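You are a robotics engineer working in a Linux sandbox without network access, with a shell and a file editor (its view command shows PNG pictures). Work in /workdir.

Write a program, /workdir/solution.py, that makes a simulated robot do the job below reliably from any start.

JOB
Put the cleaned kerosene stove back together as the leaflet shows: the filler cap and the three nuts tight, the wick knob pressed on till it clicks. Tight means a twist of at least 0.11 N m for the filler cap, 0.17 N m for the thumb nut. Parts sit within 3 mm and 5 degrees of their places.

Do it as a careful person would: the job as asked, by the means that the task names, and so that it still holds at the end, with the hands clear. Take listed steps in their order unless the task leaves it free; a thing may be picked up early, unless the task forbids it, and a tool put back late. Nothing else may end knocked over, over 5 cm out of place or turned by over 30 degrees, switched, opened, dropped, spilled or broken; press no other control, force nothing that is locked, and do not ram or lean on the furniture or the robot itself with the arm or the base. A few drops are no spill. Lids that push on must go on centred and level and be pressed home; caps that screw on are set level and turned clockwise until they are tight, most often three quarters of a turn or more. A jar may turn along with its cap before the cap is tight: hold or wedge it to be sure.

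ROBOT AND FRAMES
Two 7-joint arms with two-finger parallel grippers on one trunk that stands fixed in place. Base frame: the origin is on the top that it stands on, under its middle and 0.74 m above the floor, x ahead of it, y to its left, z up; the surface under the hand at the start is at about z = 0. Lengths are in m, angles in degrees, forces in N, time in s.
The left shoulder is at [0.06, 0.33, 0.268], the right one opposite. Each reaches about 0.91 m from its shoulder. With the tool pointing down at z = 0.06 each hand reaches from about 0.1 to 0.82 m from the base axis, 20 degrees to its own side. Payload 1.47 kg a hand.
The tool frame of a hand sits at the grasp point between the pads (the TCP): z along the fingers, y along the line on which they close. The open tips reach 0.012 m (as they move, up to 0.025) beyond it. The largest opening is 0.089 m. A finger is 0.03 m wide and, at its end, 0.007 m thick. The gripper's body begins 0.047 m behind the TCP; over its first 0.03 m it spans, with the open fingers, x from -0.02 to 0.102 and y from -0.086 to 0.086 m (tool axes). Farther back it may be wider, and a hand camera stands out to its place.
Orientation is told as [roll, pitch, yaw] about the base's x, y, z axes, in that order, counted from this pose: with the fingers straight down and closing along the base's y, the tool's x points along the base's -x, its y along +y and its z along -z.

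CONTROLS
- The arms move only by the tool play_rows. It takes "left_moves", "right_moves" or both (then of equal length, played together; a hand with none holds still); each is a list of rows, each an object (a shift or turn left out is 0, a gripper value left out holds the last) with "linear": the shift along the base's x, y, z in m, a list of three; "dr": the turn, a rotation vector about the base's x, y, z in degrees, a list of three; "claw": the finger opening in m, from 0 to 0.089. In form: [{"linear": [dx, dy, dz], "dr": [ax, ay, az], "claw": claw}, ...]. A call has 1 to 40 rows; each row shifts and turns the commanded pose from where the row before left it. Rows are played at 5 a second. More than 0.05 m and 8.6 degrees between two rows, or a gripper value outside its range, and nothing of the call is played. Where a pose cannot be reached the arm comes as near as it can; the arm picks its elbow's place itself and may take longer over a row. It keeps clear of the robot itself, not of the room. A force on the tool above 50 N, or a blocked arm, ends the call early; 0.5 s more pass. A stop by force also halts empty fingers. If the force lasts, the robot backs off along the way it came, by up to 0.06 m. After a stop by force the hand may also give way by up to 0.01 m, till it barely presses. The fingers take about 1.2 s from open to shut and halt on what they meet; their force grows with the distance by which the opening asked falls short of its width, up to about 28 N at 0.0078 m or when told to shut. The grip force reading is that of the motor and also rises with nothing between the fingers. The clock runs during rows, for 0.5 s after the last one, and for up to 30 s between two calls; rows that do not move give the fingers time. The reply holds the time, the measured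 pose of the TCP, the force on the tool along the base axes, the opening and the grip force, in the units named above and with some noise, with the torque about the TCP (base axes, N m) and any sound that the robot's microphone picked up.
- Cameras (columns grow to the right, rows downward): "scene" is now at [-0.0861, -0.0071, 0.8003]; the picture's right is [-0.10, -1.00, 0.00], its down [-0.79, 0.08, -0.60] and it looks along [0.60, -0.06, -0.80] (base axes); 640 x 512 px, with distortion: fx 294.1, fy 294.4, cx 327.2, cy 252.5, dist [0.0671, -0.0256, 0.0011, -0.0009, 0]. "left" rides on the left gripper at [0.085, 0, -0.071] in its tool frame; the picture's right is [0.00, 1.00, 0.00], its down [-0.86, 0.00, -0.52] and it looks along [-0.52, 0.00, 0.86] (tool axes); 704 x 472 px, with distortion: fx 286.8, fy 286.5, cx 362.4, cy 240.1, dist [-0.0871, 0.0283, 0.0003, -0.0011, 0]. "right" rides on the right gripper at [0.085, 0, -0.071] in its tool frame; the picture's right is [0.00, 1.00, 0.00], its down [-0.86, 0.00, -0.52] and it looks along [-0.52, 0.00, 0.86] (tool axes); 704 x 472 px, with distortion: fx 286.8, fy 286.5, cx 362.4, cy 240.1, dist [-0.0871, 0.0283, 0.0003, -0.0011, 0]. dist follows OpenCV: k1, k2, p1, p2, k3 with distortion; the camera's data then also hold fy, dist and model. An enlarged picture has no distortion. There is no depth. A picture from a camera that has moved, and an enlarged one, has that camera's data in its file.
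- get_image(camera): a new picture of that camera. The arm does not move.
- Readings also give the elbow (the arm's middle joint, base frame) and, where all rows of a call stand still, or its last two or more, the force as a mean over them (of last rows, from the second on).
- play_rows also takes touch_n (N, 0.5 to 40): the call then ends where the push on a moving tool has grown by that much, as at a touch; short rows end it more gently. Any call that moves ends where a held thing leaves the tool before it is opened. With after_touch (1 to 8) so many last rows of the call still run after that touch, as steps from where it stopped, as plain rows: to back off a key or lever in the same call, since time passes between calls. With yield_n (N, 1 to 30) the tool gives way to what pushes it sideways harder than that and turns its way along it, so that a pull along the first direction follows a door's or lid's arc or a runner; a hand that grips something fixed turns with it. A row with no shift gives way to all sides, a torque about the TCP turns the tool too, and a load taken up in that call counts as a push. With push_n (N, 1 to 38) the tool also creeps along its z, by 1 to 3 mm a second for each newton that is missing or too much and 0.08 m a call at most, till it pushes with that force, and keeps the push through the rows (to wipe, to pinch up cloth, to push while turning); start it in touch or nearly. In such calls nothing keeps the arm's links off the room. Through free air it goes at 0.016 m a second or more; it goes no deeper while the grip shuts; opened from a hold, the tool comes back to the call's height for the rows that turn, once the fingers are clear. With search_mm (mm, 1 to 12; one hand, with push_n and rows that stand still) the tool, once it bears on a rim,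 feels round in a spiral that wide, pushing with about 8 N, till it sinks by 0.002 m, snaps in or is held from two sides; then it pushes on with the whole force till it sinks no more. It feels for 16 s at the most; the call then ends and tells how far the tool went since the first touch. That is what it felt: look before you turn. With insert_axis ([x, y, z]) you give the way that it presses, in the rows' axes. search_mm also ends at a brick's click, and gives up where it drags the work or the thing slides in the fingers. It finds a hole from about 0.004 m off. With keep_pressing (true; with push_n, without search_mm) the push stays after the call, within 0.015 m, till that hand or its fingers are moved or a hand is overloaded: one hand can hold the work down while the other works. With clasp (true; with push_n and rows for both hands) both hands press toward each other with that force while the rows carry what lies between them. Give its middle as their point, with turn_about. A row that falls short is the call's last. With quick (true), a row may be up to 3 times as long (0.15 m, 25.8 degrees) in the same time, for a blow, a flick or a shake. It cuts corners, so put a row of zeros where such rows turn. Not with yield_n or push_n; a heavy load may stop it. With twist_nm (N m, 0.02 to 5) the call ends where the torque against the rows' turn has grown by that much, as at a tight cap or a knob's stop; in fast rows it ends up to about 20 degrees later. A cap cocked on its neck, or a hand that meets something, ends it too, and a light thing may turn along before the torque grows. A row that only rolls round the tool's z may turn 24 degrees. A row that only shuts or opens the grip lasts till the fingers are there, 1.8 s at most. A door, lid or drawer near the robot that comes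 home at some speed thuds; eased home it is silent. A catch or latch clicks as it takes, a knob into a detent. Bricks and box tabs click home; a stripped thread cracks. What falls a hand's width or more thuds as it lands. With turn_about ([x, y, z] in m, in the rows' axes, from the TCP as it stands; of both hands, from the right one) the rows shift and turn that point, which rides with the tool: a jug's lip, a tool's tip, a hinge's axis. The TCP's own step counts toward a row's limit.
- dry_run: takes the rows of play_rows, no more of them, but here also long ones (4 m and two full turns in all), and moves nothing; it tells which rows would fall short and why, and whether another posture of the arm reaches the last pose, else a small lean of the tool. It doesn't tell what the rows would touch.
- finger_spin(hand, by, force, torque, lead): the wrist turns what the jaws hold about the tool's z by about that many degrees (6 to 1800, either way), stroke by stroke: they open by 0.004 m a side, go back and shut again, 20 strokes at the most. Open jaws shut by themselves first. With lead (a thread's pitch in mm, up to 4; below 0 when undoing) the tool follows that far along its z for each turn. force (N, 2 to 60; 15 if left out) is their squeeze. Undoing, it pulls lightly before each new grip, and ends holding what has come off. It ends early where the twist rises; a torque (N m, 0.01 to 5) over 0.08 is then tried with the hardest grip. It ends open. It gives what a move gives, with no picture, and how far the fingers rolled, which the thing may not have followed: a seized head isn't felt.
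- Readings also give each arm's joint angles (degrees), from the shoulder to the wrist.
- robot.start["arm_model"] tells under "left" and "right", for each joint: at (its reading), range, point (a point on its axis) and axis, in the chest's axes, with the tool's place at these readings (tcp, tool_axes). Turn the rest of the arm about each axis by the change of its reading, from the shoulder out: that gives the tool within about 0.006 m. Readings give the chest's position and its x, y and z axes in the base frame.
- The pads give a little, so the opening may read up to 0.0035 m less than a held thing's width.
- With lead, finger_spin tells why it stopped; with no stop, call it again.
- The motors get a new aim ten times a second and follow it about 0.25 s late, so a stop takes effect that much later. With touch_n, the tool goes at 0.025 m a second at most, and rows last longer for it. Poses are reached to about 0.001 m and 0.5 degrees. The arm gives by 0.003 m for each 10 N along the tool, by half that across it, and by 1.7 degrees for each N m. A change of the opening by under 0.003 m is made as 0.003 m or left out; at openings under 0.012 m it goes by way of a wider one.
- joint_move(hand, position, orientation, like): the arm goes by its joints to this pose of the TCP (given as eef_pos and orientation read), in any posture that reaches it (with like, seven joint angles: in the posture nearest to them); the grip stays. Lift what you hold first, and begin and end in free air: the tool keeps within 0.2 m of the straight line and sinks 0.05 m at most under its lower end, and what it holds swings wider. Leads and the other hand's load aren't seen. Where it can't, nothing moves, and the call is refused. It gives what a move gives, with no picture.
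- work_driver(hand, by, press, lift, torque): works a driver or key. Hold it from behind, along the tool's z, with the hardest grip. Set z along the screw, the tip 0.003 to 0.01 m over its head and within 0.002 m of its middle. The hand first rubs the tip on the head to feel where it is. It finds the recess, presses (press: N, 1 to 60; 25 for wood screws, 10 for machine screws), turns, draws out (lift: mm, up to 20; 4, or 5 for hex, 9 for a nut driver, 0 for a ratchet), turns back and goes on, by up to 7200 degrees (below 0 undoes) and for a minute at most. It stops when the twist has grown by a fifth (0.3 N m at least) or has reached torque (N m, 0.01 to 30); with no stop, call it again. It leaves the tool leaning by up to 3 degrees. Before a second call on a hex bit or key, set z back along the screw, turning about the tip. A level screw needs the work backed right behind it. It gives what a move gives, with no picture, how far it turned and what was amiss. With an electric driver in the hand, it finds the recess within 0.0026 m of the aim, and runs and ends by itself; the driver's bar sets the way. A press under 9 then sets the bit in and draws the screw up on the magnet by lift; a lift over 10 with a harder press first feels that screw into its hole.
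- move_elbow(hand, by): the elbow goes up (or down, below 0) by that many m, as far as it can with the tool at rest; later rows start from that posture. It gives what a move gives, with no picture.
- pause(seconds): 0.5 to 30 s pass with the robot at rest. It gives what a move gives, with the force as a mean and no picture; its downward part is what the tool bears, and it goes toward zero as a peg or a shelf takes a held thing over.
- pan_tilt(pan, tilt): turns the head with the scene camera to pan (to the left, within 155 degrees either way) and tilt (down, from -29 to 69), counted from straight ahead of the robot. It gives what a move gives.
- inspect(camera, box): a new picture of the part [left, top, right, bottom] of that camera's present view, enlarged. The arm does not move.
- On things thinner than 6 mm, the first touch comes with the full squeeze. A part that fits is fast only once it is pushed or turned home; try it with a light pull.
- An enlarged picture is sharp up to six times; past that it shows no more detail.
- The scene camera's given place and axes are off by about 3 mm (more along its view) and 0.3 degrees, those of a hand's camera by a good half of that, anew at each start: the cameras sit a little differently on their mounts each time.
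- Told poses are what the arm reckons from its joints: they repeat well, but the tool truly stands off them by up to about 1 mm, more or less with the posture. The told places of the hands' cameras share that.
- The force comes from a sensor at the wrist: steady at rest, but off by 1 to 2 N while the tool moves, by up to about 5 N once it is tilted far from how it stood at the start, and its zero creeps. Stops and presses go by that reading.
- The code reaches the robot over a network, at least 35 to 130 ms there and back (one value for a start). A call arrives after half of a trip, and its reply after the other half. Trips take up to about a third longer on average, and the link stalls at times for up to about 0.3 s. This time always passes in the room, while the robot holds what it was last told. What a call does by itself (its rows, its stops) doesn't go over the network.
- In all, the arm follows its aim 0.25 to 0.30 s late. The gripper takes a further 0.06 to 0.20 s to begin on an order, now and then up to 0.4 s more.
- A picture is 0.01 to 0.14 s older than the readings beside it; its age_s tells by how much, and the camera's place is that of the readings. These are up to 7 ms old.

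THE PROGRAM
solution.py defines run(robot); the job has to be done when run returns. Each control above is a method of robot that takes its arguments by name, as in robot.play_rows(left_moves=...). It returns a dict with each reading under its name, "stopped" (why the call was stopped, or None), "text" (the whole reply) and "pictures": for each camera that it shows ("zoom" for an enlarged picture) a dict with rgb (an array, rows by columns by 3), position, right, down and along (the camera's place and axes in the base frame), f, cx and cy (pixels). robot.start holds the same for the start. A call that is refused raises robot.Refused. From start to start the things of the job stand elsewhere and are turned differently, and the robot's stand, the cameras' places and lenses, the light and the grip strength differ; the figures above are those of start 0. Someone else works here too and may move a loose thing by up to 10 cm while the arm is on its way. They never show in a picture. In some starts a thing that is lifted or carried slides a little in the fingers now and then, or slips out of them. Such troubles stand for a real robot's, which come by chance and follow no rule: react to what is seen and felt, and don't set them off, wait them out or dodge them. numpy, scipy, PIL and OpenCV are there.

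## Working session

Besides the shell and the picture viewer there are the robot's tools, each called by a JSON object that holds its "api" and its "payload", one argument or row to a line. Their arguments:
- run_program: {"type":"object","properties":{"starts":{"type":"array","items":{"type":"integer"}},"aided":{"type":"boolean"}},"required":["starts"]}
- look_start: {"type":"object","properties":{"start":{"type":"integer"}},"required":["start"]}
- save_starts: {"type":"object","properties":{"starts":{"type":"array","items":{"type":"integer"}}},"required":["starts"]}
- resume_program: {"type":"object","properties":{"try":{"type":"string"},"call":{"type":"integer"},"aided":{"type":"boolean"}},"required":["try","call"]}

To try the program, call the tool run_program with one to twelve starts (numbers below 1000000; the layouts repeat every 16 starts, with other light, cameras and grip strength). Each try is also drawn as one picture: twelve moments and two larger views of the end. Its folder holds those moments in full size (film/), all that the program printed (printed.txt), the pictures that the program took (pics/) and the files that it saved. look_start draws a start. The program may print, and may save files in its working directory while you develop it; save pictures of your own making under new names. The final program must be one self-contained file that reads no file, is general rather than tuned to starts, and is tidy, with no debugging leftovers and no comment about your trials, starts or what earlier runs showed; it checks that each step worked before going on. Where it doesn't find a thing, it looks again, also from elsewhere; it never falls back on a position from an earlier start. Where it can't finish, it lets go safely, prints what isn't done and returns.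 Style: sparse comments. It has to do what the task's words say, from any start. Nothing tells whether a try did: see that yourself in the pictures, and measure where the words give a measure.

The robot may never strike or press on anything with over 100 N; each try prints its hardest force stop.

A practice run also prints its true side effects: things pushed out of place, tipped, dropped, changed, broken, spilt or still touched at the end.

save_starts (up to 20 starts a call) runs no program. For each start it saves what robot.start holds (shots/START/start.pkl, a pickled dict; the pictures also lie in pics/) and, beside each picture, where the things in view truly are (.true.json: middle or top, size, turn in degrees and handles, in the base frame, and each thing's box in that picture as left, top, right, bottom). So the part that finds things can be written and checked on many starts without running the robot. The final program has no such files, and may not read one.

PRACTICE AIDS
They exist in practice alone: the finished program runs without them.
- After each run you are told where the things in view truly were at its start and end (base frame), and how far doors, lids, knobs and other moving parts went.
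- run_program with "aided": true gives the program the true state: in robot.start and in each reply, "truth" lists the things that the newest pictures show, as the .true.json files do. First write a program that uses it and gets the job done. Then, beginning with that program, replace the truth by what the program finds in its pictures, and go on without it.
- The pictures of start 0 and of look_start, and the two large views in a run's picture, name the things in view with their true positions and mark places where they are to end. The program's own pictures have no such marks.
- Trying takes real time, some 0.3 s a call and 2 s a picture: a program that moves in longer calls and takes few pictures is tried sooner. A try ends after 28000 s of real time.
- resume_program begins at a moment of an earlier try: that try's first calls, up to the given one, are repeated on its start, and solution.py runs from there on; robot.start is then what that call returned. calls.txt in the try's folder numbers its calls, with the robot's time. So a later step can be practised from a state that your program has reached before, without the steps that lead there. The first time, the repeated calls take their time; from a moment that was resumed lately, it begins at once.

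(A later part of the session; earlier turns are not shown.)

{"api": "run_program", "payload": {
  "starts": [0,12],
  "aided": true
}}

```text
start 0: the program ran to its end; ended at 28 s after 22 calls; force stops 0; side effects: none; picture: runs/009_start0/film.png
truly, at the start (base frame, m): kerosene stove tank middle [0.447, 0.013, 0.094], turned 91.0 degrees; wick ring middle [0.516, -0.175, 0.029], turned -52.0 degrees; wick guide middle [0.517, -0.306, 0.027], turned -169.0 degrees; inner flame tube middle [0.656, -0.465, 0.021], turned 67.0 degrees; outer flame tube middle [0.368, -0.262, 0.042], turned -98.0 degrees; stove chimney middle [0.416, -0.467, 0.06], turned 104.0 degrees; stove top plate middle [0.468, 0.287, 0.035], turned 94.0 degrees; spacer post middle [0.596, -0.376, 0.064], turned 90.0 degrees; spacer post middle [0.596, -0.306, 0.064], turned 90.0 degrees; spacer post middle [0.596, -0.236, 0.064], turned 90.0 degrees; filler cap middle [0.607, 0.151, 0.013], turned 114.0 degrees; wick knob middle [0.632, 0.397, 0.017], turned 152.0 degrees; thumb nut middle [0.651, 0.254, 0.011], turned -132.0 degrees; thumb nut middle [0.562, 0.436, 0.009], turned 122.0 degrees; thumb nut middle [0.62, 0.2, 0.015], turned 91.0 degrees; stove leaflet middle [0.187, -0.044, 0.133], turned 85.0 degrees
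truly, at the end (base frame, m): kerosene stove tank middle [0.447, 0.013, 0.094], turned 91.0 degrees; wick ring middle [0.516, -0.175, 0.029], turned -52.0 degrees; wick guide middle [0.517, -0.306, 0.027], turned -169.0 degrees; inner flame tube middle [0.656, -0.465, 0.021], turned 67.0 degrees; outer flame tube middle [0.368, -0.262, 0.042], turned -98.0 degrees; stove chimney middle [0.416, -0.467, 0.06], turned 104.0 degrees; stove top plate middle [0.468, 0.287, 0.035], turned 94.0 degrees; spacer post middle [0.596, -0.376, 0.064], turned 90.0 degrees; spacer post middle [0.596, -0.306, 0.064], turned 90.0 degrees; spacer post middle [0.596, -0.236, 0.064], turned 90.0 degrees; filler cap middle [0.607, 0.151, 0.013], turned 114.0 degrees; wick knob middle [0.632, 0.397, 0.017], turned 152.0 degrees; thumb nut middle [0.651, 0.254, 0.011], turned -132.0 degrees; thumb nut middle [0.562, 0.436, 0.009], turned 122.0 degrees; thumb nut middle [0.62, 0.2, 0.015], turned 91.0 degrees; first stove board middle [0.481, -0.32, 0.019], turned 90.0 degrees
[38.2, 0.7, -51.3, 99.7, 0.6, 80.0, 76.7]
[40.8, 0.5, -53.5, 99.8, 0.2, 79.9, 76.9]

start 12: the program ran to its end; ended at 27 s after 22 calls; force stops 0; side effects: none; picture: runs/009_start12/film.png
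truly, at the start (base frame, m): kerosene stove tank middle [0.621, -0.073, 0.094], turned 105.0 degrees; wick ring middle [0.671, -0.472, 0.031], turned -28.0 degrees; wick guide middle [0.566, -0.486, 0.027], turned 57.0 degrees; inner flame tube middle [0.623, -0.352, 0.043], turned 104.0 degrees; outer flame tube middle [0.398, -0.379, 0.04], turned -87.0 degrees; stove chimney middle [0.422, -0.497, 0.058], turned -90.0 degrees; stove top plate middle [0.538, 0.25, 0.035], turned 91.0 degrees; spacer post middle [0.674, -0.416, 0.064], turned 94.0 degrees; spacer post middle [0.67, -0.346, 0.064], turned 94.0 degrees; spacer post middle [0.665, -0.276, 0.064], turned 94.0 degrees; filler cap middle [0.686, 0.109, 0.013], turned 161.0 degrees; wick knob middle [0.601, 0.408, 0.013], turned -15.0 degrees; thumb nut middle [0.691, 0.197, 0.015], turned 91.0 degrees; thumb nut middle [0.606, 0.107, 0.01], turned -36.0 degrees; thumb nut middle [0.689, 0.309, 0.015], turned 91.0 degrees; second stove board middle [0.568, 0.251, 0.009], turned 91.0 degrees
truly, at the end (base frame, m): kerosene stove tank middle [0.621, -0.073, 0.094], turned 105.0 degrees; wick ring middle [0.671, -0.472, 0.031], turned -28.0 degrees; wick guide middle [0.566, -0.486, 0.027], turned 57.0 degrees; inner flame tube middle [0.623, -0.352, 0.043], turned 104.0 degrees; outer flame tube middle [0.398, -0.379, 0.04], turned -87.0 degrees; stove chimney middle [0.422, -0.497, 0.058], turned -90.0 degrees; stove top plate middle [0.538, 0.25, 0.035], turned 91.0 degrees; spacer post middle [0.674, -0.416, 0.064], turned 94.0 degrees; spacer post middle [0.67, -0.346, 0.064], turned 94.0 degrees; spacer post middle [0.665, -0.276, 0.064], turned 94.0 degrees; filler cap middle [0.686, 0.109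, 0.013], turned 161.0 degrees; wick knob middle [0.601, 0.408, 0.013], turned -15.0 degrees; thumb nut middle [0.691, 0.197, 0.015], turned 91.0 degrees; thumb nut middle [0.606, 0.107, 0.01], turned -36.0 degrees; thumb nut middle [0.689, 0.309, 0.015], turned 91.0 degrees; first stove board middle [0.556, -0.368, 0.019], turned 94.0 degrees
[41.7, 0.8, -54.9, 99.7, 0.8, 79.9, 76.6]
[65.8, 31.4, -99.3, 98.0, 31.1, 88.0, 53.6]
```

```bash
cd /workdir; ls; ls dev runs; cat dev/build.sh; wc dev/*.py
```

```text
__pycache__
dev
pics
runs
shots
solution.py
start0
dev:
a_geom.py
b_shapes.py
base.py
build.sh
c_vision.py
collect.py
d_arm.py
lib.py
m1.py
m2.py
mont.py
tank.pkl
tri.py
truth.py
zcollect.py

runs:
002_start0
003_start0
005_start0
006_start0
007_start0
008_start0
009_start0
009_start12
#!/bin/bash
# build.sh [extra files...]: concatenates the sources into solution.py
cd /workdir/dev; cat [a-y]_*.py "$@" > ../solution.py; python3 -m py_compile ../solution.py && wc -l ../solution.py
  149   827  5918 dev/a_geom.py
   33   306  1882 dev/b_shapes.py
   50   121  2458 dev/base.py
  215  1327 10278 dev/c_vision.py
   15    25   612 dev/collect.py
  152   860  7135 dev/d_arm.py
   61   195  3492 dev/lib.py
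   23    57  1813 dev/m1.py
   37    77  2739 dev/m2.py
   22    52   929 dev/mont.py
   10    30   498 dev/tri.py
    7    25   288 dev/truth.py
   24   117   982 dev/zcollect.py
  798  4019 39024 total
```

```bash
cd /workdir/dev; cat a_geom.py b_shapes.py
```

```text
"""Reassembles the kerosene stove in the leaflet's order."""
import copy
import re

import cv2
import numpy as np
from scipy import ndimage
from scipy.spatial.transform import Rotation

MM = 0.001
X, Y, Z = np.eye(3)
DOWN = np.diag([-1.0, 1.0, -1.0])


def unit(v):
    return v / (np.linalg.norm(v, axis=-1, keepdims=True) + 1e-12)


def pose(rot=np.eye(3), at=(0, 0, 0)):
    T = np.eye(4)
    T[:3, :3], T[:3, 3] = rot, at
    return T


def shift(x=0.0, y=0.0, z=0.0):
    return pose(at=(x, y, z))


def turn(axis, degrees):
    return Rotation.from_rotvec(np.asarray(axis, float) * np.radians(degrees)).as_matrix()


def nudge(v):
    return pose(Rotation.from_rotvec(v[3:]).as_matrix(), v[:3])


def inv(T):
    return pose(T[:3, :3].T, -T[:3, :3].T @ T[:3, 3])


def carry(T, points):
    return np.asarray(points) @ T[:3, :3].T + T[:3, 3]


def angle(a, b):
    return np.degrees(np.arccos(np.clip(unit(a) @ unit(b), -1, 1)))


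def swing(a, b):
    """Smallest rotation that takes direction a to direction b."""
    axis = np.cross(a, b)
    if np.linalg.norm(axis) < 1e-9:
        axis = np.cross(a, X if abs(a[0]) < 0.9 else Y)
    return turn(unit(axis), angle(a, b))


def heading(degrees):
    return turn(Z, degrees) @ X


def bearing(v):
    return np.degrees(np.arctan2(v[1], v[0]))


def tilt(T):
    return angle(T[:3, 2], Z)


def gap(a, b):
    return float(np.hypot(*(a[:2] - b[:2])))


class Shape:
    """Turned profiles (x, y, [(r, z), ...]) and boxes (yaw, low, high), given in mm."""

    def __init__(self, turned=(), boxes=()):
        self.cones, self.bounds, points, along = [], [], [], []
        for x, y, profile in turned:
            centre, profile = np.array([x, y]) * MM, np.array(profile, float) * MM
            self.cones += [(*centre, *a, *(b - a)) for a, b in zip(profile, profile[1:])]
            self.bounds.append((centre, profile.min(0), profile.max(0)))
            for r, z in dict.fromkeys(map(tuple, profile[profile[:, 0] > 0])):
                a = np.linspace(0, 2 * np.pi, 96 if r > 0.04 else 48 if r > 0.005 else 16, endpoint=False)
                points.append(np.c_[centre + r * np.c_[np.cos(a), np.sin(a)], a * 0 + z])
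                along.append(np.c_[-np.sin(a), np.cos(a), a * 0] * r * a[1])
        self.cones = np.array(self.cones).reshape(-1, 6)
        self.boxes = [(turn(Z, yaw), np.array(low) * MM, np.array(high) * MM) for yaw, low, high in boxes]
        for rot, low, high in self.boxes:
            for k, corner in np.ndindex(3, 4):
                pick = np.roll([0, corner % 2, corner // 2], k)
                steps = np.linspace(0.1, 0.9, 6)[:, None] * np.eye(3)[k]
                points.append((low + (pick + steps) * (high - low)) @ rot.T)
                along.append(np.tile(rot[:, k] * (high - low)[k] / 6, (6, 1)))
        self.points, self.along = np.vstack(points), np.vstack(along)
        self.radius, self.height = np.hypot(*self.points[:, :2].T).max(), self.points[:, 2].max()
        self.size = np.hypot(self.radius, self.height / 2)

    def middle(self, T):
        return carry(T, Z * self.height / 2)

    def posed(self, middle, rot):
        return pose(rot, middle) @ shift(z=-self.height / 2)

    def edges(self, eye):
        """Points and tangents of all rims, and of the walls' outlines as seen from eye."""
        walls = self.cones[(np.abs(self.cones[:, 5]) > 3.5 * MM) & (np.abs(self.cones[:, 4]) < 1e-6)]
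        offset = eye[:2] - walls[:, :2]
        spread = np.arccos(np.minimum(walls[:, 2] / np.hypot(*offset.T), 1))
        a = np.arctan2(offset[:, 1], offset[:, 0])[:, None] + np.outer(spread, [-1, 1])
        sides = np.empty((len(walls), 2, 12, 3))
        sides[..., 0] = (walls[:, :1] + walls[:, 2:3] * np.cos(a))[..., None]
        sides[..., 1] = (walls[:, 1:2] + walls[:, 2:3] * np.sin(a))[..., None]
        sides[..., 2] = (walls[:, 3:4] + walls[:, 5:6] * np.linspace(0.08, 0.92, 12))[:, None]
        upward = np.outer(np.repeat(walls[:, 5] / 12, 24), Z)
        return np.vstack([self.points, sides.reshape(-1, 3)]), np.vstack([self.along, upward])

    def hides(self, eye, points, slack=0.3 * MM):
        """Which of the points lie behind this shape as seen from eye."""
        ray = points - eye
        ray = np.where(np.abs(ray) < 1e-7, 1e-7, ray)
        end = 1 - slack / np.linalg.norm(ray, axis=1, keepdims=True)
        x, y, r, z, dr, dz = self.cones.T
        t0, dt = (z - eye[2]) / ray[:, 2:], dz / ray[:, 2:]
        ax, ay = eye[0] - x + ray[:, :1] * t0, eye[1] - y + ray[:, 1:2] * t0
        bx, by = ray[:, :1] * dt, ray[:, 1:2] * dt
        a, b, c = bx * bx + by * by - dr * dr + 1e-18, ax * bx + ay * by - r * dr, ax * ax + ay * ay - r * r
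        square = b * b - a * c
        hidden = np.zeros(len(points), bool)
        for sign in (-1, 1):
            s = (-b + sign * np.sqrt(np.maximum(square, 0))) / a
            t = t0 + s * dt
            hidden |= ((square > 0) & (s >= 0) & (s <= 1) & (t > 0) & (t < end)).any(1)
        for rot, low, high in self.boxes:
            step = ray @ rot
            step = np.where(np.abs(step) < 1e-9, 1e-9, step)
            t = np.sort([(low - eye @ rot) / step, (high - eye @ rot) / step], axis=0)
            enter, leave = t[0].max(1), t[1].min(1)
            hidden |= (leave - enter > 1e-4) & (leave > 0) & (enter < end[:, 0])
        return hidden

    def distance(self, points):
        """Least signed distance from the points to the bounds of this shape's pieces."""
        best = 1.0
        blocks = [(points @ rot, low, high) for rot, low, high in self.boxes]
        rings = [(np.c_[np.hypot(*(points[:, :2] - c).T), points[:, 2]], low, high) for c, low, high in self.bounds]
        for p, low, high in blocks + rings:
            d = np.maximum(low - p, p - high)
            best = min(best, (np.linalg.norm(np.maximum(d, 0), axis=1) + np.minimum(d.max(1), 0)).min(initial=1.0))
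        return best


def tube(inner, outer, height, beads=()):
    return [(inner, 0), *((outer, z) for z in (0, *beads, height)), (inner, height), (inner, 0)]


def peg(radius, foot, top, chamfer):
    return [(radius, foot), (radius, top - chamfer), (radius - chamfer, top), (0, top)]


def polar(radius, degrees):
    return radius * heading(degrees)[:2]


RODS = [polar(88, a) for a in (60, 180, 300)]
NECK, SPINDLE = polar(84, 0), polar(84, 120)
TANK = Shape([(0, 0, [(110, 0), (110, 51.5), (103, 60), (0, 60)]),
              (0, 0, [(49.3, 60), (49.3, 65.2), (47.5, 67), (43.7, 67), (43.7, 60)]),
              (0, 0, peg(21.5, 60, 100, 2)), (0, 0, peg(16.35, 100, 108, 1.5)),
              (*NECK, [(11.4, 60), (11.4, 72), (10.3, 73.2), (8.9, 73.2), (0, 73.2)]),
              (*SPINDLE, [(7, 60), (7, 63.4), (0, 63.4)]), (*SPINDLE, peg(3, 63.4, 76, 1)),
              *((*rod, [(3, 60), (3, 172), (2.9, 172), (2.9, 185.6), (2, 187), (0, 187)]) for rod in RODS)])
PLATE = Shape([(0, 0, tube(56, 109.8, 4)), *((*rod, [(3.6, 4), (3.6, 3.9)]) for rod in RODS)],
              [(a, (r0, -2, z0), (r1, 2, 34)) for a in (0, 120, 240) for r0, r1, z0 in ((36.5, 64, 25), (64, 105, 4))])
KNOB = Shape([(0, 0, [(0, 12), (3.1, 12), (3.1, 0), (12.5, 0), (12.5, 17), (11.7, 18), (0, 18)])])
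CAP = Shape([(0, 0, [(0, 13), (12, 13), (12, 0), (15.1, 0), (15.1, 15), (14.3, 16), (0, 16)])])
RING = Shape([(0, 0, [(22, 0), (26, 0), (26, 43.8), (24.9, 45), (22, 45), (22, 0)])])
GUIDE = Shape([(0, 0, tube(26.45, 30, 38))])
INNER = Shape([(0, 0, [(0, 66), (17, 66), (17, 0), (20, 0), (20, 67)]), (0, 0, [(20, 67), (23, 67), (23, 70), (0, 70)])])
OUTER = Shape([(0, 0, tube(26.5, 30, 68))])
CHIMNEY = Shape([(0, 0, tube(49.7, 52.9, 106, (18, 88)))])
POST = Shape([(0, 0, tube(3.5, 8, 112))])
NUT = Shape([(0, 0, [(3.3, 0), (7.25, 0), (7.25, 4)]), (0, 0, [(7.25, 4), (12.5, 4), (12.5, 14), (3.3, 14), (3.3, 0)])])
```

```bash
cd /workdir/dev; cat c_vision.py
```

```text
EDGE = 0.03


def finger_tip(opening):
    """How far the fingertips reach beyond the TCP at this opening."""
    return float(np.interp(opening, [0, 0.02, 0.04, 0.06, 0.075, 0.089], [25, 24.4, 22.6, 19.4, 16, 12])) * MM


def finger_shape(opening):
    half, tip = opening / 2 / MM, finger_tip(opening) / MM
    blocks = (17, half - 0.5, half + 12, -50, tip + 1), (14, half + 4, 86, -60, tip - 45)
    return Shape(boxes=[(yaw, (-x, y0, z0), (x, y1, z1)) for yaw in (0, 180) for x, y0, y1, z0, z1 in blocks])


def lookup(image, uv):
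    uv = np.asarray(uv, np.float32)
    return cv2.remap(image, uv[..., 0], uv[..., 1], cv2.INTER_LINEAR, borderMode=cv2.BORDER_REPLICATE)


class View:
    """An undistorted picture; mount is its camera's calibration, shared by all its pictures."""

    def __init__(self, picture, mount, tool=None, opening=None):
        axes = Rotation.from_matrix(np.c_[picture["right"], picture["down"], picture["along"]])
        self.told, self.mount, self.tool = pose(axes.as_matrix(), picture["position"]), mount, tool
        self.fingers = [] if tool is None else [(finger_shape(opening), tool)]
        self.show(picture["rgb"], picture["f"], np.array([picture["cx"], picture["cy"]]))

    def show(self, rgb, f, centre):
        self.rgb, self.f, self.centre = rgb, f, centre
        self.log = cv2.GaussianBlur(np.log(rgb.astype(np.float32) + 25), (0, 0), 0.7)

    @property
    def camera(self):
        return self.told @ nudge(self.mount)

    def project(self, points):
        q = carry(inv(self.camera), points)
        return self.centre + self.f * q[..., :2] / np.maximum(q[..., 2:], 0.01)

    def ray(self, uv):
        uv = (np.asarray(uv, float) - self.centre) / self.f
        return unit(np.concatenate([uv, np.ones_like(uv[..., :1])], -1) @ self.camera[:3, :3].T)

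    def at_height(self, uv, z):
        eye, ray = self.camera[:3, 3], self.ray(uv)
        return eye + ray * (z - eye[2]) / np.minimum(ray[..., 2:], -1e-3)

    def scale(self, point):
        return self.f / max(carry(inv(self.camera), point)[2], 0.03)

    def inside(self, uv, margin=3):
        return ((uv > margin) & (uv < np.array(self.rgb.shape[1::-1]) - margin)).all(-1)

    def covered(self, points, others=()):
        hidden = ~self.inside(self.project(points))
        eye = self.camera[:3, 3]
        for shape, T in [*self.fingers, *others]:
            hidden |= shape.hides(carry(inv(T), eye), carry(inv(T), points))
        return hidden

    def around(self, point, half, scale):
        """The square round a point, thinned to at most scale pixels a metre; None if out of sight."""
        here, uv = self.scale(point), self.project(point)
        if not self.inside(uv, 0):
            return None
        low = np.maximum(uv - 1.3 * half * here, 0).astype(int)
        high = (uv + 1.3 * half * here).astype(int)
        k = min(1.0, scale / here)
        rgb = cv2.resize(self.rgb[low[1]:high[1], low[0]:high[0]], None, fx=k, fy=k, interpolation=cv2.INTER_AREA)
        part = copy.copy(self)
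        part.show(rgb, self.f * k, (self.centre - low + 0.5) * k - 0.5)
        return part

    def edge_maps(self):
        """Edge strength from 0 to 1 for eight directions of the normal."""
        gy, gx = np.gradient(self.log, axis=(0, 1))
        across = np.array([np.linalg.norm(gx * np.cos(a) + gy * np.sin(a), axis=2) for a in np.arange(8) * np.pi / 8])
        clean = np.maximum(across - 1.5 * np.roll(across, 4, axis=0), 0)
        clean = np.maximum(clean - 0.5 * ndimage.gaussian_filter(clean, (0, 2, 2)), 0)
        return (clean / (clean + 0.7 * EDGE)).astype(np.float32)


class Outline:
    """The edges of a posed shape that a view should show, and how they move with the pose."""

    def __init__(self, view, shape, T, others=()):
        self.view = view
        rel = inv(view.camera) @ T
        eye = inv(rel)[:3, 3]
        points, along = shape.edges(eye)
        facing = np.flatnonzero(~shape.hides(eye, points))
        self.index = facing[~view.covered(carry(T, points[facing]), others)]
        self.share = len(self.index) / max(len(facing), 1)
        points, along = points[self.index], along[self.index] @ rel[:3, :3].T
        q = carry(rel, points)
        flat = q[:, :2] / q[:, 2:]
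        self.uv = view.centre + view.f * flat
        step = along[:, :2] - flat * along[:, 2:]
        self.length, self.tangent = np.linalg.norm(step, axis=1), unit(step)
        self.normal = self.tangent[:, ::-1] * [-1, 1]
        pull = np.c_[self.normal, -(self.normal * flat).sum(1)] * view.f / q[:, 2:]
        local = pull @ rel[:3, :3]
        self.by_pose = np.c_[local, np.cross(points, local)]
        self.by_mount = -np.c_[pull, np.cross(q, pull)]

    def match(self, reach):
        """Offset in pixels to the likeliest edge near each point, and its weight from 0 to 1."""
        if not len(self.uv):
            return np.zeros(0), np.zeros(0)
        span = int(reach) + 2
        line = self.uv[:, None] + np.arange(-span - 2, span + 3)[:, None] * self.normal[:, None]
        colour = sum(lookup(self.view.log, line + k * self.tangent[:, None]) for k in (-2, 0, 2)) / 3
        slope = np.linalg.norm(colour[:, 2:] - colour[:, :-2], axis=2) / 2
        before, here, after = slope[:, :-2], slope[:, 1:-1], slope[:, 2:]
        offset = np.arange(-span, span + 1) + (before - after) / np.minimum(2 * (before - 2 * here + after), -1e-9)
        weight = ((here > before) & (here >= after)) * here ** 2 / (here ** 2 + EDGE ** 2)
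        best = np.arange(len(line)), np.argmax(weight * np.exp(-2 * np.minimum(np.abs(offset) / reach, 9) ** 2), 1)
        found = np.abs(offset[best]) < reach
        return np.where(found, offset[best], 0), weight[best] * found

    def sweep(self, maps, reach):
        """Edge score for every shift of the outline by up to reach pixels; maps are padded by reach."""
        direction = np.round(np.arctan2(self.normal[:, 1], self.normal[:, 0]) * 8 / np.pi).astype(int) % 8
        u, v = np.round(self.uv).astype(int).T
        windows = np.lib.stride_tricks.sliding_window_view(maps, (2 * reach + 1,) * 2, axis=(1, 2))
        return np.tensordot(self.length.astype(np.float32), windows[direction, v, u], 1) - 0.2 * self.length.sum()


def solve(jacobian, offset, weight, reach, sigma, drift):
    """Robust least squares with a Gaussian prior that has been left by drift already."""
    x, prior = np.zeros(len(sigma)), 4 / np.asarray(sigma) ** 2
    for _ in range(5):
        w = weight / (1 + ((offset - jacobian @ x) / (0.3 * reach)) ** 2)
        x = np.linalg.solve(jacobian.T @ (jacobian * w[:, None]) + np.diag(prior), jacobian.T @ (w * offset) - prior * drift)
    return x


def freedom(side, along, lean, spin):
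    return np.array([side * MM, side * MM, along * MM, *np.radians([lean, lean, spin])]) + 1e-7


LOOSE = freedom(10, 10, 15, 0)


def refine(views, shape, T, sigma=LOOSE, others=(), reaches=(4, 3, 2, 2)):
    drift = np.zeros(6)
    for reach in reaches:
        outlines = [Outline(view, shape, T, others) for view in views]
        offset, weight = map(np.concatenate, zip(*(o.match(reach) for o in outlines)))
        x = solve(np.vstack([o.by_pose for o in outlines]), offset, weight, reach, sigma, drift)
        T, drift = T @ nudge(x), drift + x
    return T


def support(views, shape, T, others=()):
    """The share of the expected edges that the views show, and the length of edge that this explains."""
    shown = expected = 0.0
    for view in views:
        outline = Outline(view, shape, T, others)
        offset, weight = outline.match(2.5)
        shown += (outline.length * weight * np.exp(-(offset / 1.5) ** 2)).sum()
        expected += outline.length.sum()
    return shown / max(expected, shape.size), shown - 0.3 * expected


def thinned(views, shape, T, pixels, half=1.6):
    parts = (view.around(shape.middle(T), half * shape.size, pixels / shape.size) for view in views)
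    return [part for part in parts if part is not None and min(part.rgb.shape[:2]) > 8]


def polish(views, shape, T, sigma=LOOSE, others=(), levels=(30, 70)):
    """Refines a pose from coarse pictures to the full ones."""
    for pixels in levels:
        coarse = thinned(views, shape, T, pixels)
        if coarse:
            T = refine(coarse, shape, T, sigma, others, (4, 3, 3, 2))
    return refine(views, shape, T, sigma, others)


def sphere(step, limit=180):
    """Directions about step degrees apart, up to limit degrees from the vertical."""
    return [turn(Z, around) @ turn(Y, lean)
            for lean in np.arange(0, limit + 1, step)
            for around in np.linspace(0, 360, max(1, round(360 * np.sin(np.radians(lean)) / step)), endpoint=False)]


def crossing(rays, near, weight=0.02):
    """The point nearest to some (eye, direction) rays, drawn a little toward near."""
    forms = [np.eye(3) - np.outer(d, d) for _, d in rays]
    return np.linalg.solve(sum(forms) + weight * np.eye(3), sum(F @ e for F, (e, _) in zip(forms, rays)) + weight * near)


def search(views, shape, guesses, doubt, sigma=LOOSE, others=(), keep=6):
    """Best pose among the guesses, each of which may be off sideways by doubt; with its support."""
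    coarse = thinned(views, shape, guesses[0], 26, 1.3 + doubt / shape.size)
    if not coarse:
        return guesses[0], 0.0
    reaches = [max(2, int(doubt * view.scale(shape.middle(guesses[0])))) for view in coarse]
    maps = [np.pad(view.edge_maps(), ((0, 0), (r, r), (r, r))) for view, r in zip(coarse, reaches)]
    ranked = []
    for T in guesses:
        total, rays, middle = 0.0, [], shape.middle(T)
        for view, edge_map, reach in zip(coarse, maps, reaches):
            score = Outline(view, shape, T, others).sweep(edge_map, reach)
            v, u = np.unravel_index(np.argmax(score), score.shape)
            total += score[v, u]
            rays.append((view.camera[:3, 3], view.ray(view.project(middle) + [u - reach, v - reach])))
        ranked.append((total, shape.posed(crossing(rays, middle), T[:3, :3])))
    ranked.sort(key=lambda item: -item[0])
    fits = [polish(views, shape, T, sigma, others) for _, T in ranked[:keep]]
    (share, _), T = max(((support(views, shape, T, others), T) for T in fits), key=lambda item: item[0][1])
    return T, share
```

```bash
cd /workdir/dev; cat d_arm.py zcollect.py lib.py mont.py truth.py
```

```text
OPEN = 0.089


class Retry(Exception):
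    """A step went wrong in a way that a fresh look may mend."""


def upright(yaw, at=(0, 0, 0)):
    return pose(turn(Z, yaw) @ DOWN, at)


def lean_and_yaw(T):
    lean = swing(-Z, T[:3, 2])
    return Rotation.from_matrix(lean).as_rotvec(), bearing(lean.T @ T[:3, :3] @ DOWN @ X)


def difference(a, b):
    return b[:3, 3] - a[:3, 3], Rotation.from_matrix(b[:3, :3] @ a[:3, :3].T).as_rotvec(degrees=True)


def between(a, b, share):
    move, spin = difference(a, b)
    return pose(turn(spin, share) @ a[:3, :3], a[:3, 3] + share * move)


class Arm:
    """One arm with its camera. aim is the commanded pose, which the tool follows to some 0.4 mm."""

    def __init__(self, robot, name):
        self.robot, self.name, self.side = robot, name, 1 if name == "left" else -1
        self.shoulder = np.add(robot.start["chest position"], robot.start["arm_model"][name]["point"][0])
        self.read(robot.start)
        self.aim, self.mount, self.grip = self.pose, np.zeros(6), None
        self.lens = robot.start["pictures"][name]
        self.eye = inv(self.pose) @ View(self.lens, self.mount).told

    def read(self, reply):
        if self.name + "_eef_pos" in reply:
            at, turned, force, torque, self.opening, self.joints = (
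                reply[f"{self.name}_{key}"]
                for key in ("eef_pos", "orientation", "wrist_force", "torque", "gripper_width", "joint angles"))
            self.pose = pose(Rotation.from_euler("xyz", turned, degrees=True).as_matrix() @ DOWN, at)
            self.force, self.torque = np.array(force), np.array(torque)
        self.said = reply["text"]
        return reply

    def look(self, point=None, half=None):
        """An enlarged picture round a point, or the whole view."""
        size = np.array(self.lens["rgb"].shape[1::-1])
        low, high = np.zeros(2), size
        if point is not None:
            q = carry(inv(self.pose @ self.eye), point)
            K = np.array([[self.lens["f"], 0, self.lens["cx"]], [0, self.lens["f"], self.lens["cy"]], [0, 0, 1]])
            uv = cv2.projectPoints(q[None], np.zeros(3), np.zeros(3), K, np.asarray(self.lens["dist"], float))[0].ravel()
            span = size / 2 * np.clip(2 * half * self.lens["f"] / max(q[2], 0.03) / size[1], 1 / 6, 1)
            low = np.clip(uv - span, 0, size - 2 * span)
            high = low + 2 * span
        reply = self.read(self.robot.inspect(camera=self.name, box=[int(v) for v in (*low, *high)]))
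        return View(reply["pictures"]["zoom"], self.mount, self.pose, self.opening)

    def stretch(self, T):
        """Distance from the shoulder to the wrist that a tool pose takes; the arm spans 0.649 m."""
        axis = T[:3, 2]
        v = T[:3, 3] - 0.247 * axis - self.shoulder
        return np.hypot(v @ axis, np.linalg.norm(v - (v @ axis) * axis) - 0.076)

    def outward(self, point):
        return bearing(point - self.shoulder)

    def winding(self, T):
        """The tool's yaw counted from the arm's direction; the wrist has its stop near 0 and 360."""
        return (lean_and_yaw(T)[1] - self.outward(T[:3, 3])) % 360

    def reaches(self, T, spare=0.012):
        return self.stretch(T) < 0.649 - spare and 45 <= self.winding(T) <= 315

    def within_reach(self, T):
        while self.stretch(T) > 0.62 and gap(T[:3, 3], self.shoulder) > 0.3:
            T = pose(at=-0.005 * heading(self.outward(T[:3, 3]))) @ T
        return T

    def path(self, goal, step=0.045, swivel=8.0, start=None):
        """Poses along a straight line to goal that turn the wrist the way round that it can."""
        start = self.aim if start is None else start
        (lean0, yaw0), (lean1, yaw1) = lean_and_yaw(start), lean_and_yaw(goal)
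        spin = (yaw1 - yaw0 + 180) % 360 - 180
        if abs(spin) > 20:
            wound = self.winding(start)
            if start is self.aim:
                wound += 360 * round((180 + self.side * self.joints[6] - wound) / 360)
            spin += 360 * round((self.winding(goal) - wound - spin) / 360)
        move = goal[:3, 3] - start[:3, 3]
        if np.linalg.norm(move) < 1.5 * MM and np.linalg.norm(lean1) < 0.01 and np.linalg.norm(lean0) < 0.01:
            swivel *= 2
        sweep = np.hypot(spin, np.degrees(np.linalg.norm(lean1 - lean0))) + abs(spin) * np.linalg.norm(lean1) ** 2 / 4
        count = int(np.ceil(max(np.linalg.norm(move) / step, sweep / swivel, 1)))
        return [pose(Rotation.from_rotvec(lean0 + s * (lean1 - lean0)).as_matrix() @ turn(Z, yaw0 + s * spin) @ DOWN,
                     start[:3, 3] + s * move) for s in np.arange(1, count + 1) / count]

    def play(self, poses, claw=None, **options):
        """Runs through the poses; returns whether something stopped the tool early."""
        for first in range(0, len(poses), 40):
            part = [self.aim, *poses[first:first + 40]]
            rows = [dict(zip(("linear", "dr"), (v.tolist() for v in difference(a, b)))) for a, b in zip(part, part[1:])]
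            if claw is not None:
                rows[0]["claw"] = float(np.clip(claw, 0, OPEN))
            stopped = self.read(self.robot.play_rows(**{self.name + "_moves": rows}, **options))["stopped"]
            self.follow(part, stopped, options)
            if self.grip is not None and self.opening < self.grip - 0.003:
                self.grip = None
                raise Retry("it slipped out of the fingers")
            if stopped:
                return True
        return False

    def follow(self, poses, stopped, options):
        """Keeps aim up to date after a call."""
        def error(T):
            move, spin = difference(T, self.pose)
            return np.linalg.norm(move) + MM * np.linalg.norm(spin)

        self.aim = poses[-1]
        if stopped:
            self.aim = min((between(a, b, s) for a, b in zip(poses, poses[1:]) for s in np.linspace(0, 1, 11)), key=error)
        if "push_n" in options:
            depth = (self.pose[:3, 3] - self.aim[:3, 3]) @ self.aim[:3, 2] + 0.3 * MM * max(-self.force @ self.aim[:3, 2], 0)
            self.aim = self.aim @ shift(z=depth)
        if "search_mm" in options or error(self.aim) > 3 * MM + 0.4 * MM * np.linalg.norm(self.force):
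            self.aim = self.pose
        elif np.linalg.norm(self.force) < 3.5:
            self.aim = between(self.aim, self.pose, 0.2)

    def go(self, *goals, claw=None, **options):
        """A move through free air."""
        poses = []
        for goal in goals:
            poses += self.path(goal, start=poses[-1] if poses else None)
        if self.play(poses, claw, **options):
            raise Retry("the hand was stopped on its way")
        move, spin = difference(self.pose, goals[-1])
        if np.linalg.norm(move) > 4 * MM or np.linalg.norm(spin) > 2.5:
            raise Retry("the hand fell short of its goal")

    def feel(self, goal, force=5.0, step=0.005):
        """A slow move that ends at a touch; returns whether it did."""
        return self.play(self.path(goal, step), touch_n=force)

    def jaws(self, opening):
        self.grip = None
        self.play([self.aim], claw=opening)


def run(robot):
    import pickle
    data = []
    arms = [Arm(robot, n) for n in ("left", "right")]
    truth = list(robot.start["truth"])
    def keep(arm, v, tag):
        data.append((tag, arm.name, v.rgb, v.f, v.centre, v.told, v.tool, arm.opening))
    inspect = robot.inspect
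    tank = np.array([t for t in truth if "tank" in t["name"]][0]["centre"])
    for arm in arms:
        arm.go(upright(180 - 90 * arm.side, (0.5, 0.45 * arm.side, 0.33)))
    for arm in arms:
        s = arm.side
        arm.go(upright(180 - 90 * s, (0.53, 0.215 * s, 0.33)))
        keep(arm, arm.look(), "s1")
        for psi in (90, 180, 270)[::s]:
            arm.go(arm.within_reach(upright(arm.outward(tank) + psi, (tank[0], tank[1], 0.24))))
            keep(arm, arm.look(tank * [1, 1, 0.9], 0.13), "tank")
        arm.go(upright(180 + 90 * s, (0.53, 0.435 * s, 0.33)))
        keep(arm, arm.look(), "s2")
        print(arm.joints)
    pickle.dump((data, truth), open("data.pkl", "wb"))
import glob,pickle,sys,os,time
_d=os.path.dirname(__file__)
for _f in sorted(glob.glob(_d+'/[a-y]_*.py')): exec(compile(open(_f).read(),_f,'exec'))
np.set_printoptions(precision=4,suppress=True,linewidth=200)
def overlay(view,items,others=(),scale=1.0):
    im=view.rgb.copy()
    for k,(shape,T) in enumerate(items):
        o=Outline(view,shape,T,others)
        col=[(255,0,255),(0,255,0),(255,255,0),(0,255,255)][k%4]
        for p,t in zip(o.uv,o.tangent):
            cv2.line(im,tuple(((p-2*t)*16).astype(int)),tuple(((p+2*t)*16).astype(int)),col,1,cv2.LINE_AA,4)
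    return im
def sheet(ims,cols,W,out='/workdir/pics/a.png',labels=None):
    H=int(W*474/704); rows=(len(ims)+cols-1)//cols
    m=np.zeros((H*rows,W*cols,3),np.uint8)
    for k,im in enumerate(ims):
        s=min(W/im.shape[1],H/im.shape[0])
        im=cv2.resize(im,None,fx=s,fy=s,interpolation=cv2.INTER_AREA)[:H,:W].copy()
        if labels: cv2.putText(im,str(labels[k]),(3,14),cv2.FONT_HERSHEY_SIMPLEX,0.45,(255,255,0),1,cv2.LINE_AA)
        m[(k//cols)*H:(k//cols)*H+im.shape[0],(k%cols)*W:(k%cols)*W+im.shape[1]]=im
    cv2.imwrite(out,m[...,::-1])
def dimfit(views,make,par,free,T,dofs,mounts=(),reaches=(12,8,5,3,2,2),slop=0.5):
    """joint fit of dimensions, pose, camera mounts and a shift per arm posture (sigma slop mm)"""
    par=dict(par); T=T.copy()
    key=lambda v:tuple(np.round(v.tool[:3,3]/0.01))+tuple(np.round(v.tool[:3,0],1))
    groups=sorted({key(v) for v in views})
    for v in views:
        if not hasattr(v,'slop'): v.slop=np.zeros(3)
    for reach in reaches:
        sh=make(par); A=[];b=[];w=[]; shs=[]
        for k in free:
            for e in (0.01,-0.01):
                s=make({**par,k:par[k]+e})
                if len(s.edges(np.ones(3))[0])==len(sh.edges(np.ones(3))[0]): break
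            shs.append((s,e))
        for v in views:
            o=Outline(v,sh,T); off,wt=o.match(reach)
            if not len(off): continue
            eye=carry(inv(T),v.camera[:3,3])
            cols=[((v.project(carry(T,s.edges(eye)[0][o.index]))-o.uv)*o.normal).sum(1)/e for s,e in shs]
            J=np.c_[np.array(cols).T.reshape(len(off),-1),o.by_pose[:,dofs]*1e-3]
            for m in mounts: J=np.c_[J,o.by_mount*1e-3*(v.mount is m)]
            for g in groups: J=np.c_[J,o.by_mount[:,:3]*1e-3*(key(v)==g)]
            A.append(J);b.append(off);w.append(wt)
        A=np.vstack(A);b=np.concatenate(b);w=np.concatenate(w)
        x=np.zeros(A.shape[1]); n=3*len(groups)
        pw=np.full(len(x),0.3); pw[-n:]=30/slop**2
        x0=np.zeros(len(x)); x0[-n:]=-np.concatenate([next(v.slop for v in views if key(v)==g) for g in groups])
        for it in range(8):
            r=b-A@x; ww=w/(1+(r/(reach/4))**2)
            H=A.T@(A*ww[:,None])+np.diag(pw)
            x=np.linalg.solve(H,A.T@(ww*b)+pw*x0)
        for i,k in enumerate(free): par[k]+=x[i]
        d=np.zeros(6); d[dofs]=x[len(free):len(free)+len(dofs)]*1e-3; T=T@nudge(d)
        for i,m in enumerate(mounts): m+=x[len(free)+len(dofs)+6*i:][:6]*1e-3
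        for v in views:
            dd=x[-n:].reshape(-1,3)[groups.index(key(v))]; v.slop=v.slop+dd; v.told=v.told@shift(*(dd*1e-3))
    print('med res',np.median(np.abs(r[w>0.5])).round(2),'support',w.mean().round(2),{k:round(float(par[k]),2) for k in free})
    print('at',T[:3,3],'axis',T[:3,2],'yaw',bearing(T[:3,0]).round(2),[m*1e3 for m in mounts])
    print('slop',[next(v.slop for v in views if key(v)==g).round(1).tolist() for g in groups])
    return par,T
import sys,glob
from PIL import Image, ImageDraw
def mont(fs,cols,W,out='/workdir/pics/a.png',rot=False):
    ims=[Image.open(f).convert('RGB') for f in fs]
    H=int(W*474/704)
    rows=(len(ims)+cols-1)//cols
    m=Image.new('RGB',(W*cols,H*rows))
    for k,(f,im) in enumerate(zip(fs,ims)):
        if rot: im=im.rotate(180)
        im.thumbnail((W,H),Image.LANCZOS)
        ImageDraw.Draw(im).text((3,3),f.split('/')[-1][:-4],fill=(255,255,0))
        m.paste(im,((k%cols)*W,(k//cols)*H))
    m.save(out)
if __name__=='__main__':
    run=sorted(glob.glob('/workdir/runs/%s*'%sys.argv[1]))[-1]
    cols,W=int(sys.argv[2]),int(sys.argv[3])
    fs=[]
    for a in sys.argv[4:]:
        if '-' in a:
            lo,hi=map(int,a.split('-')); fs+=[f for f in sorted(glob.glob(run+'/pics/*.png')) if lo<=int(f.split('/')[-1].split('_')[0])<=hi]
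        else: fs+=sorted(glob.glob(run+'/pics/%03d_*.png'%int(a)))
    mont(fs,cols,W)
import json,glob
def truth(s):
    out=[]
    for c in ('scene','left','right'):
        for t in json.load(open(f'/workdir/shots/{s}/pics/000_{c}.true.json'))['things']:
            if not any(o['name']==t['name'] and o['centre']==t['centre'] for o in out): out.append(t)
    return out
```

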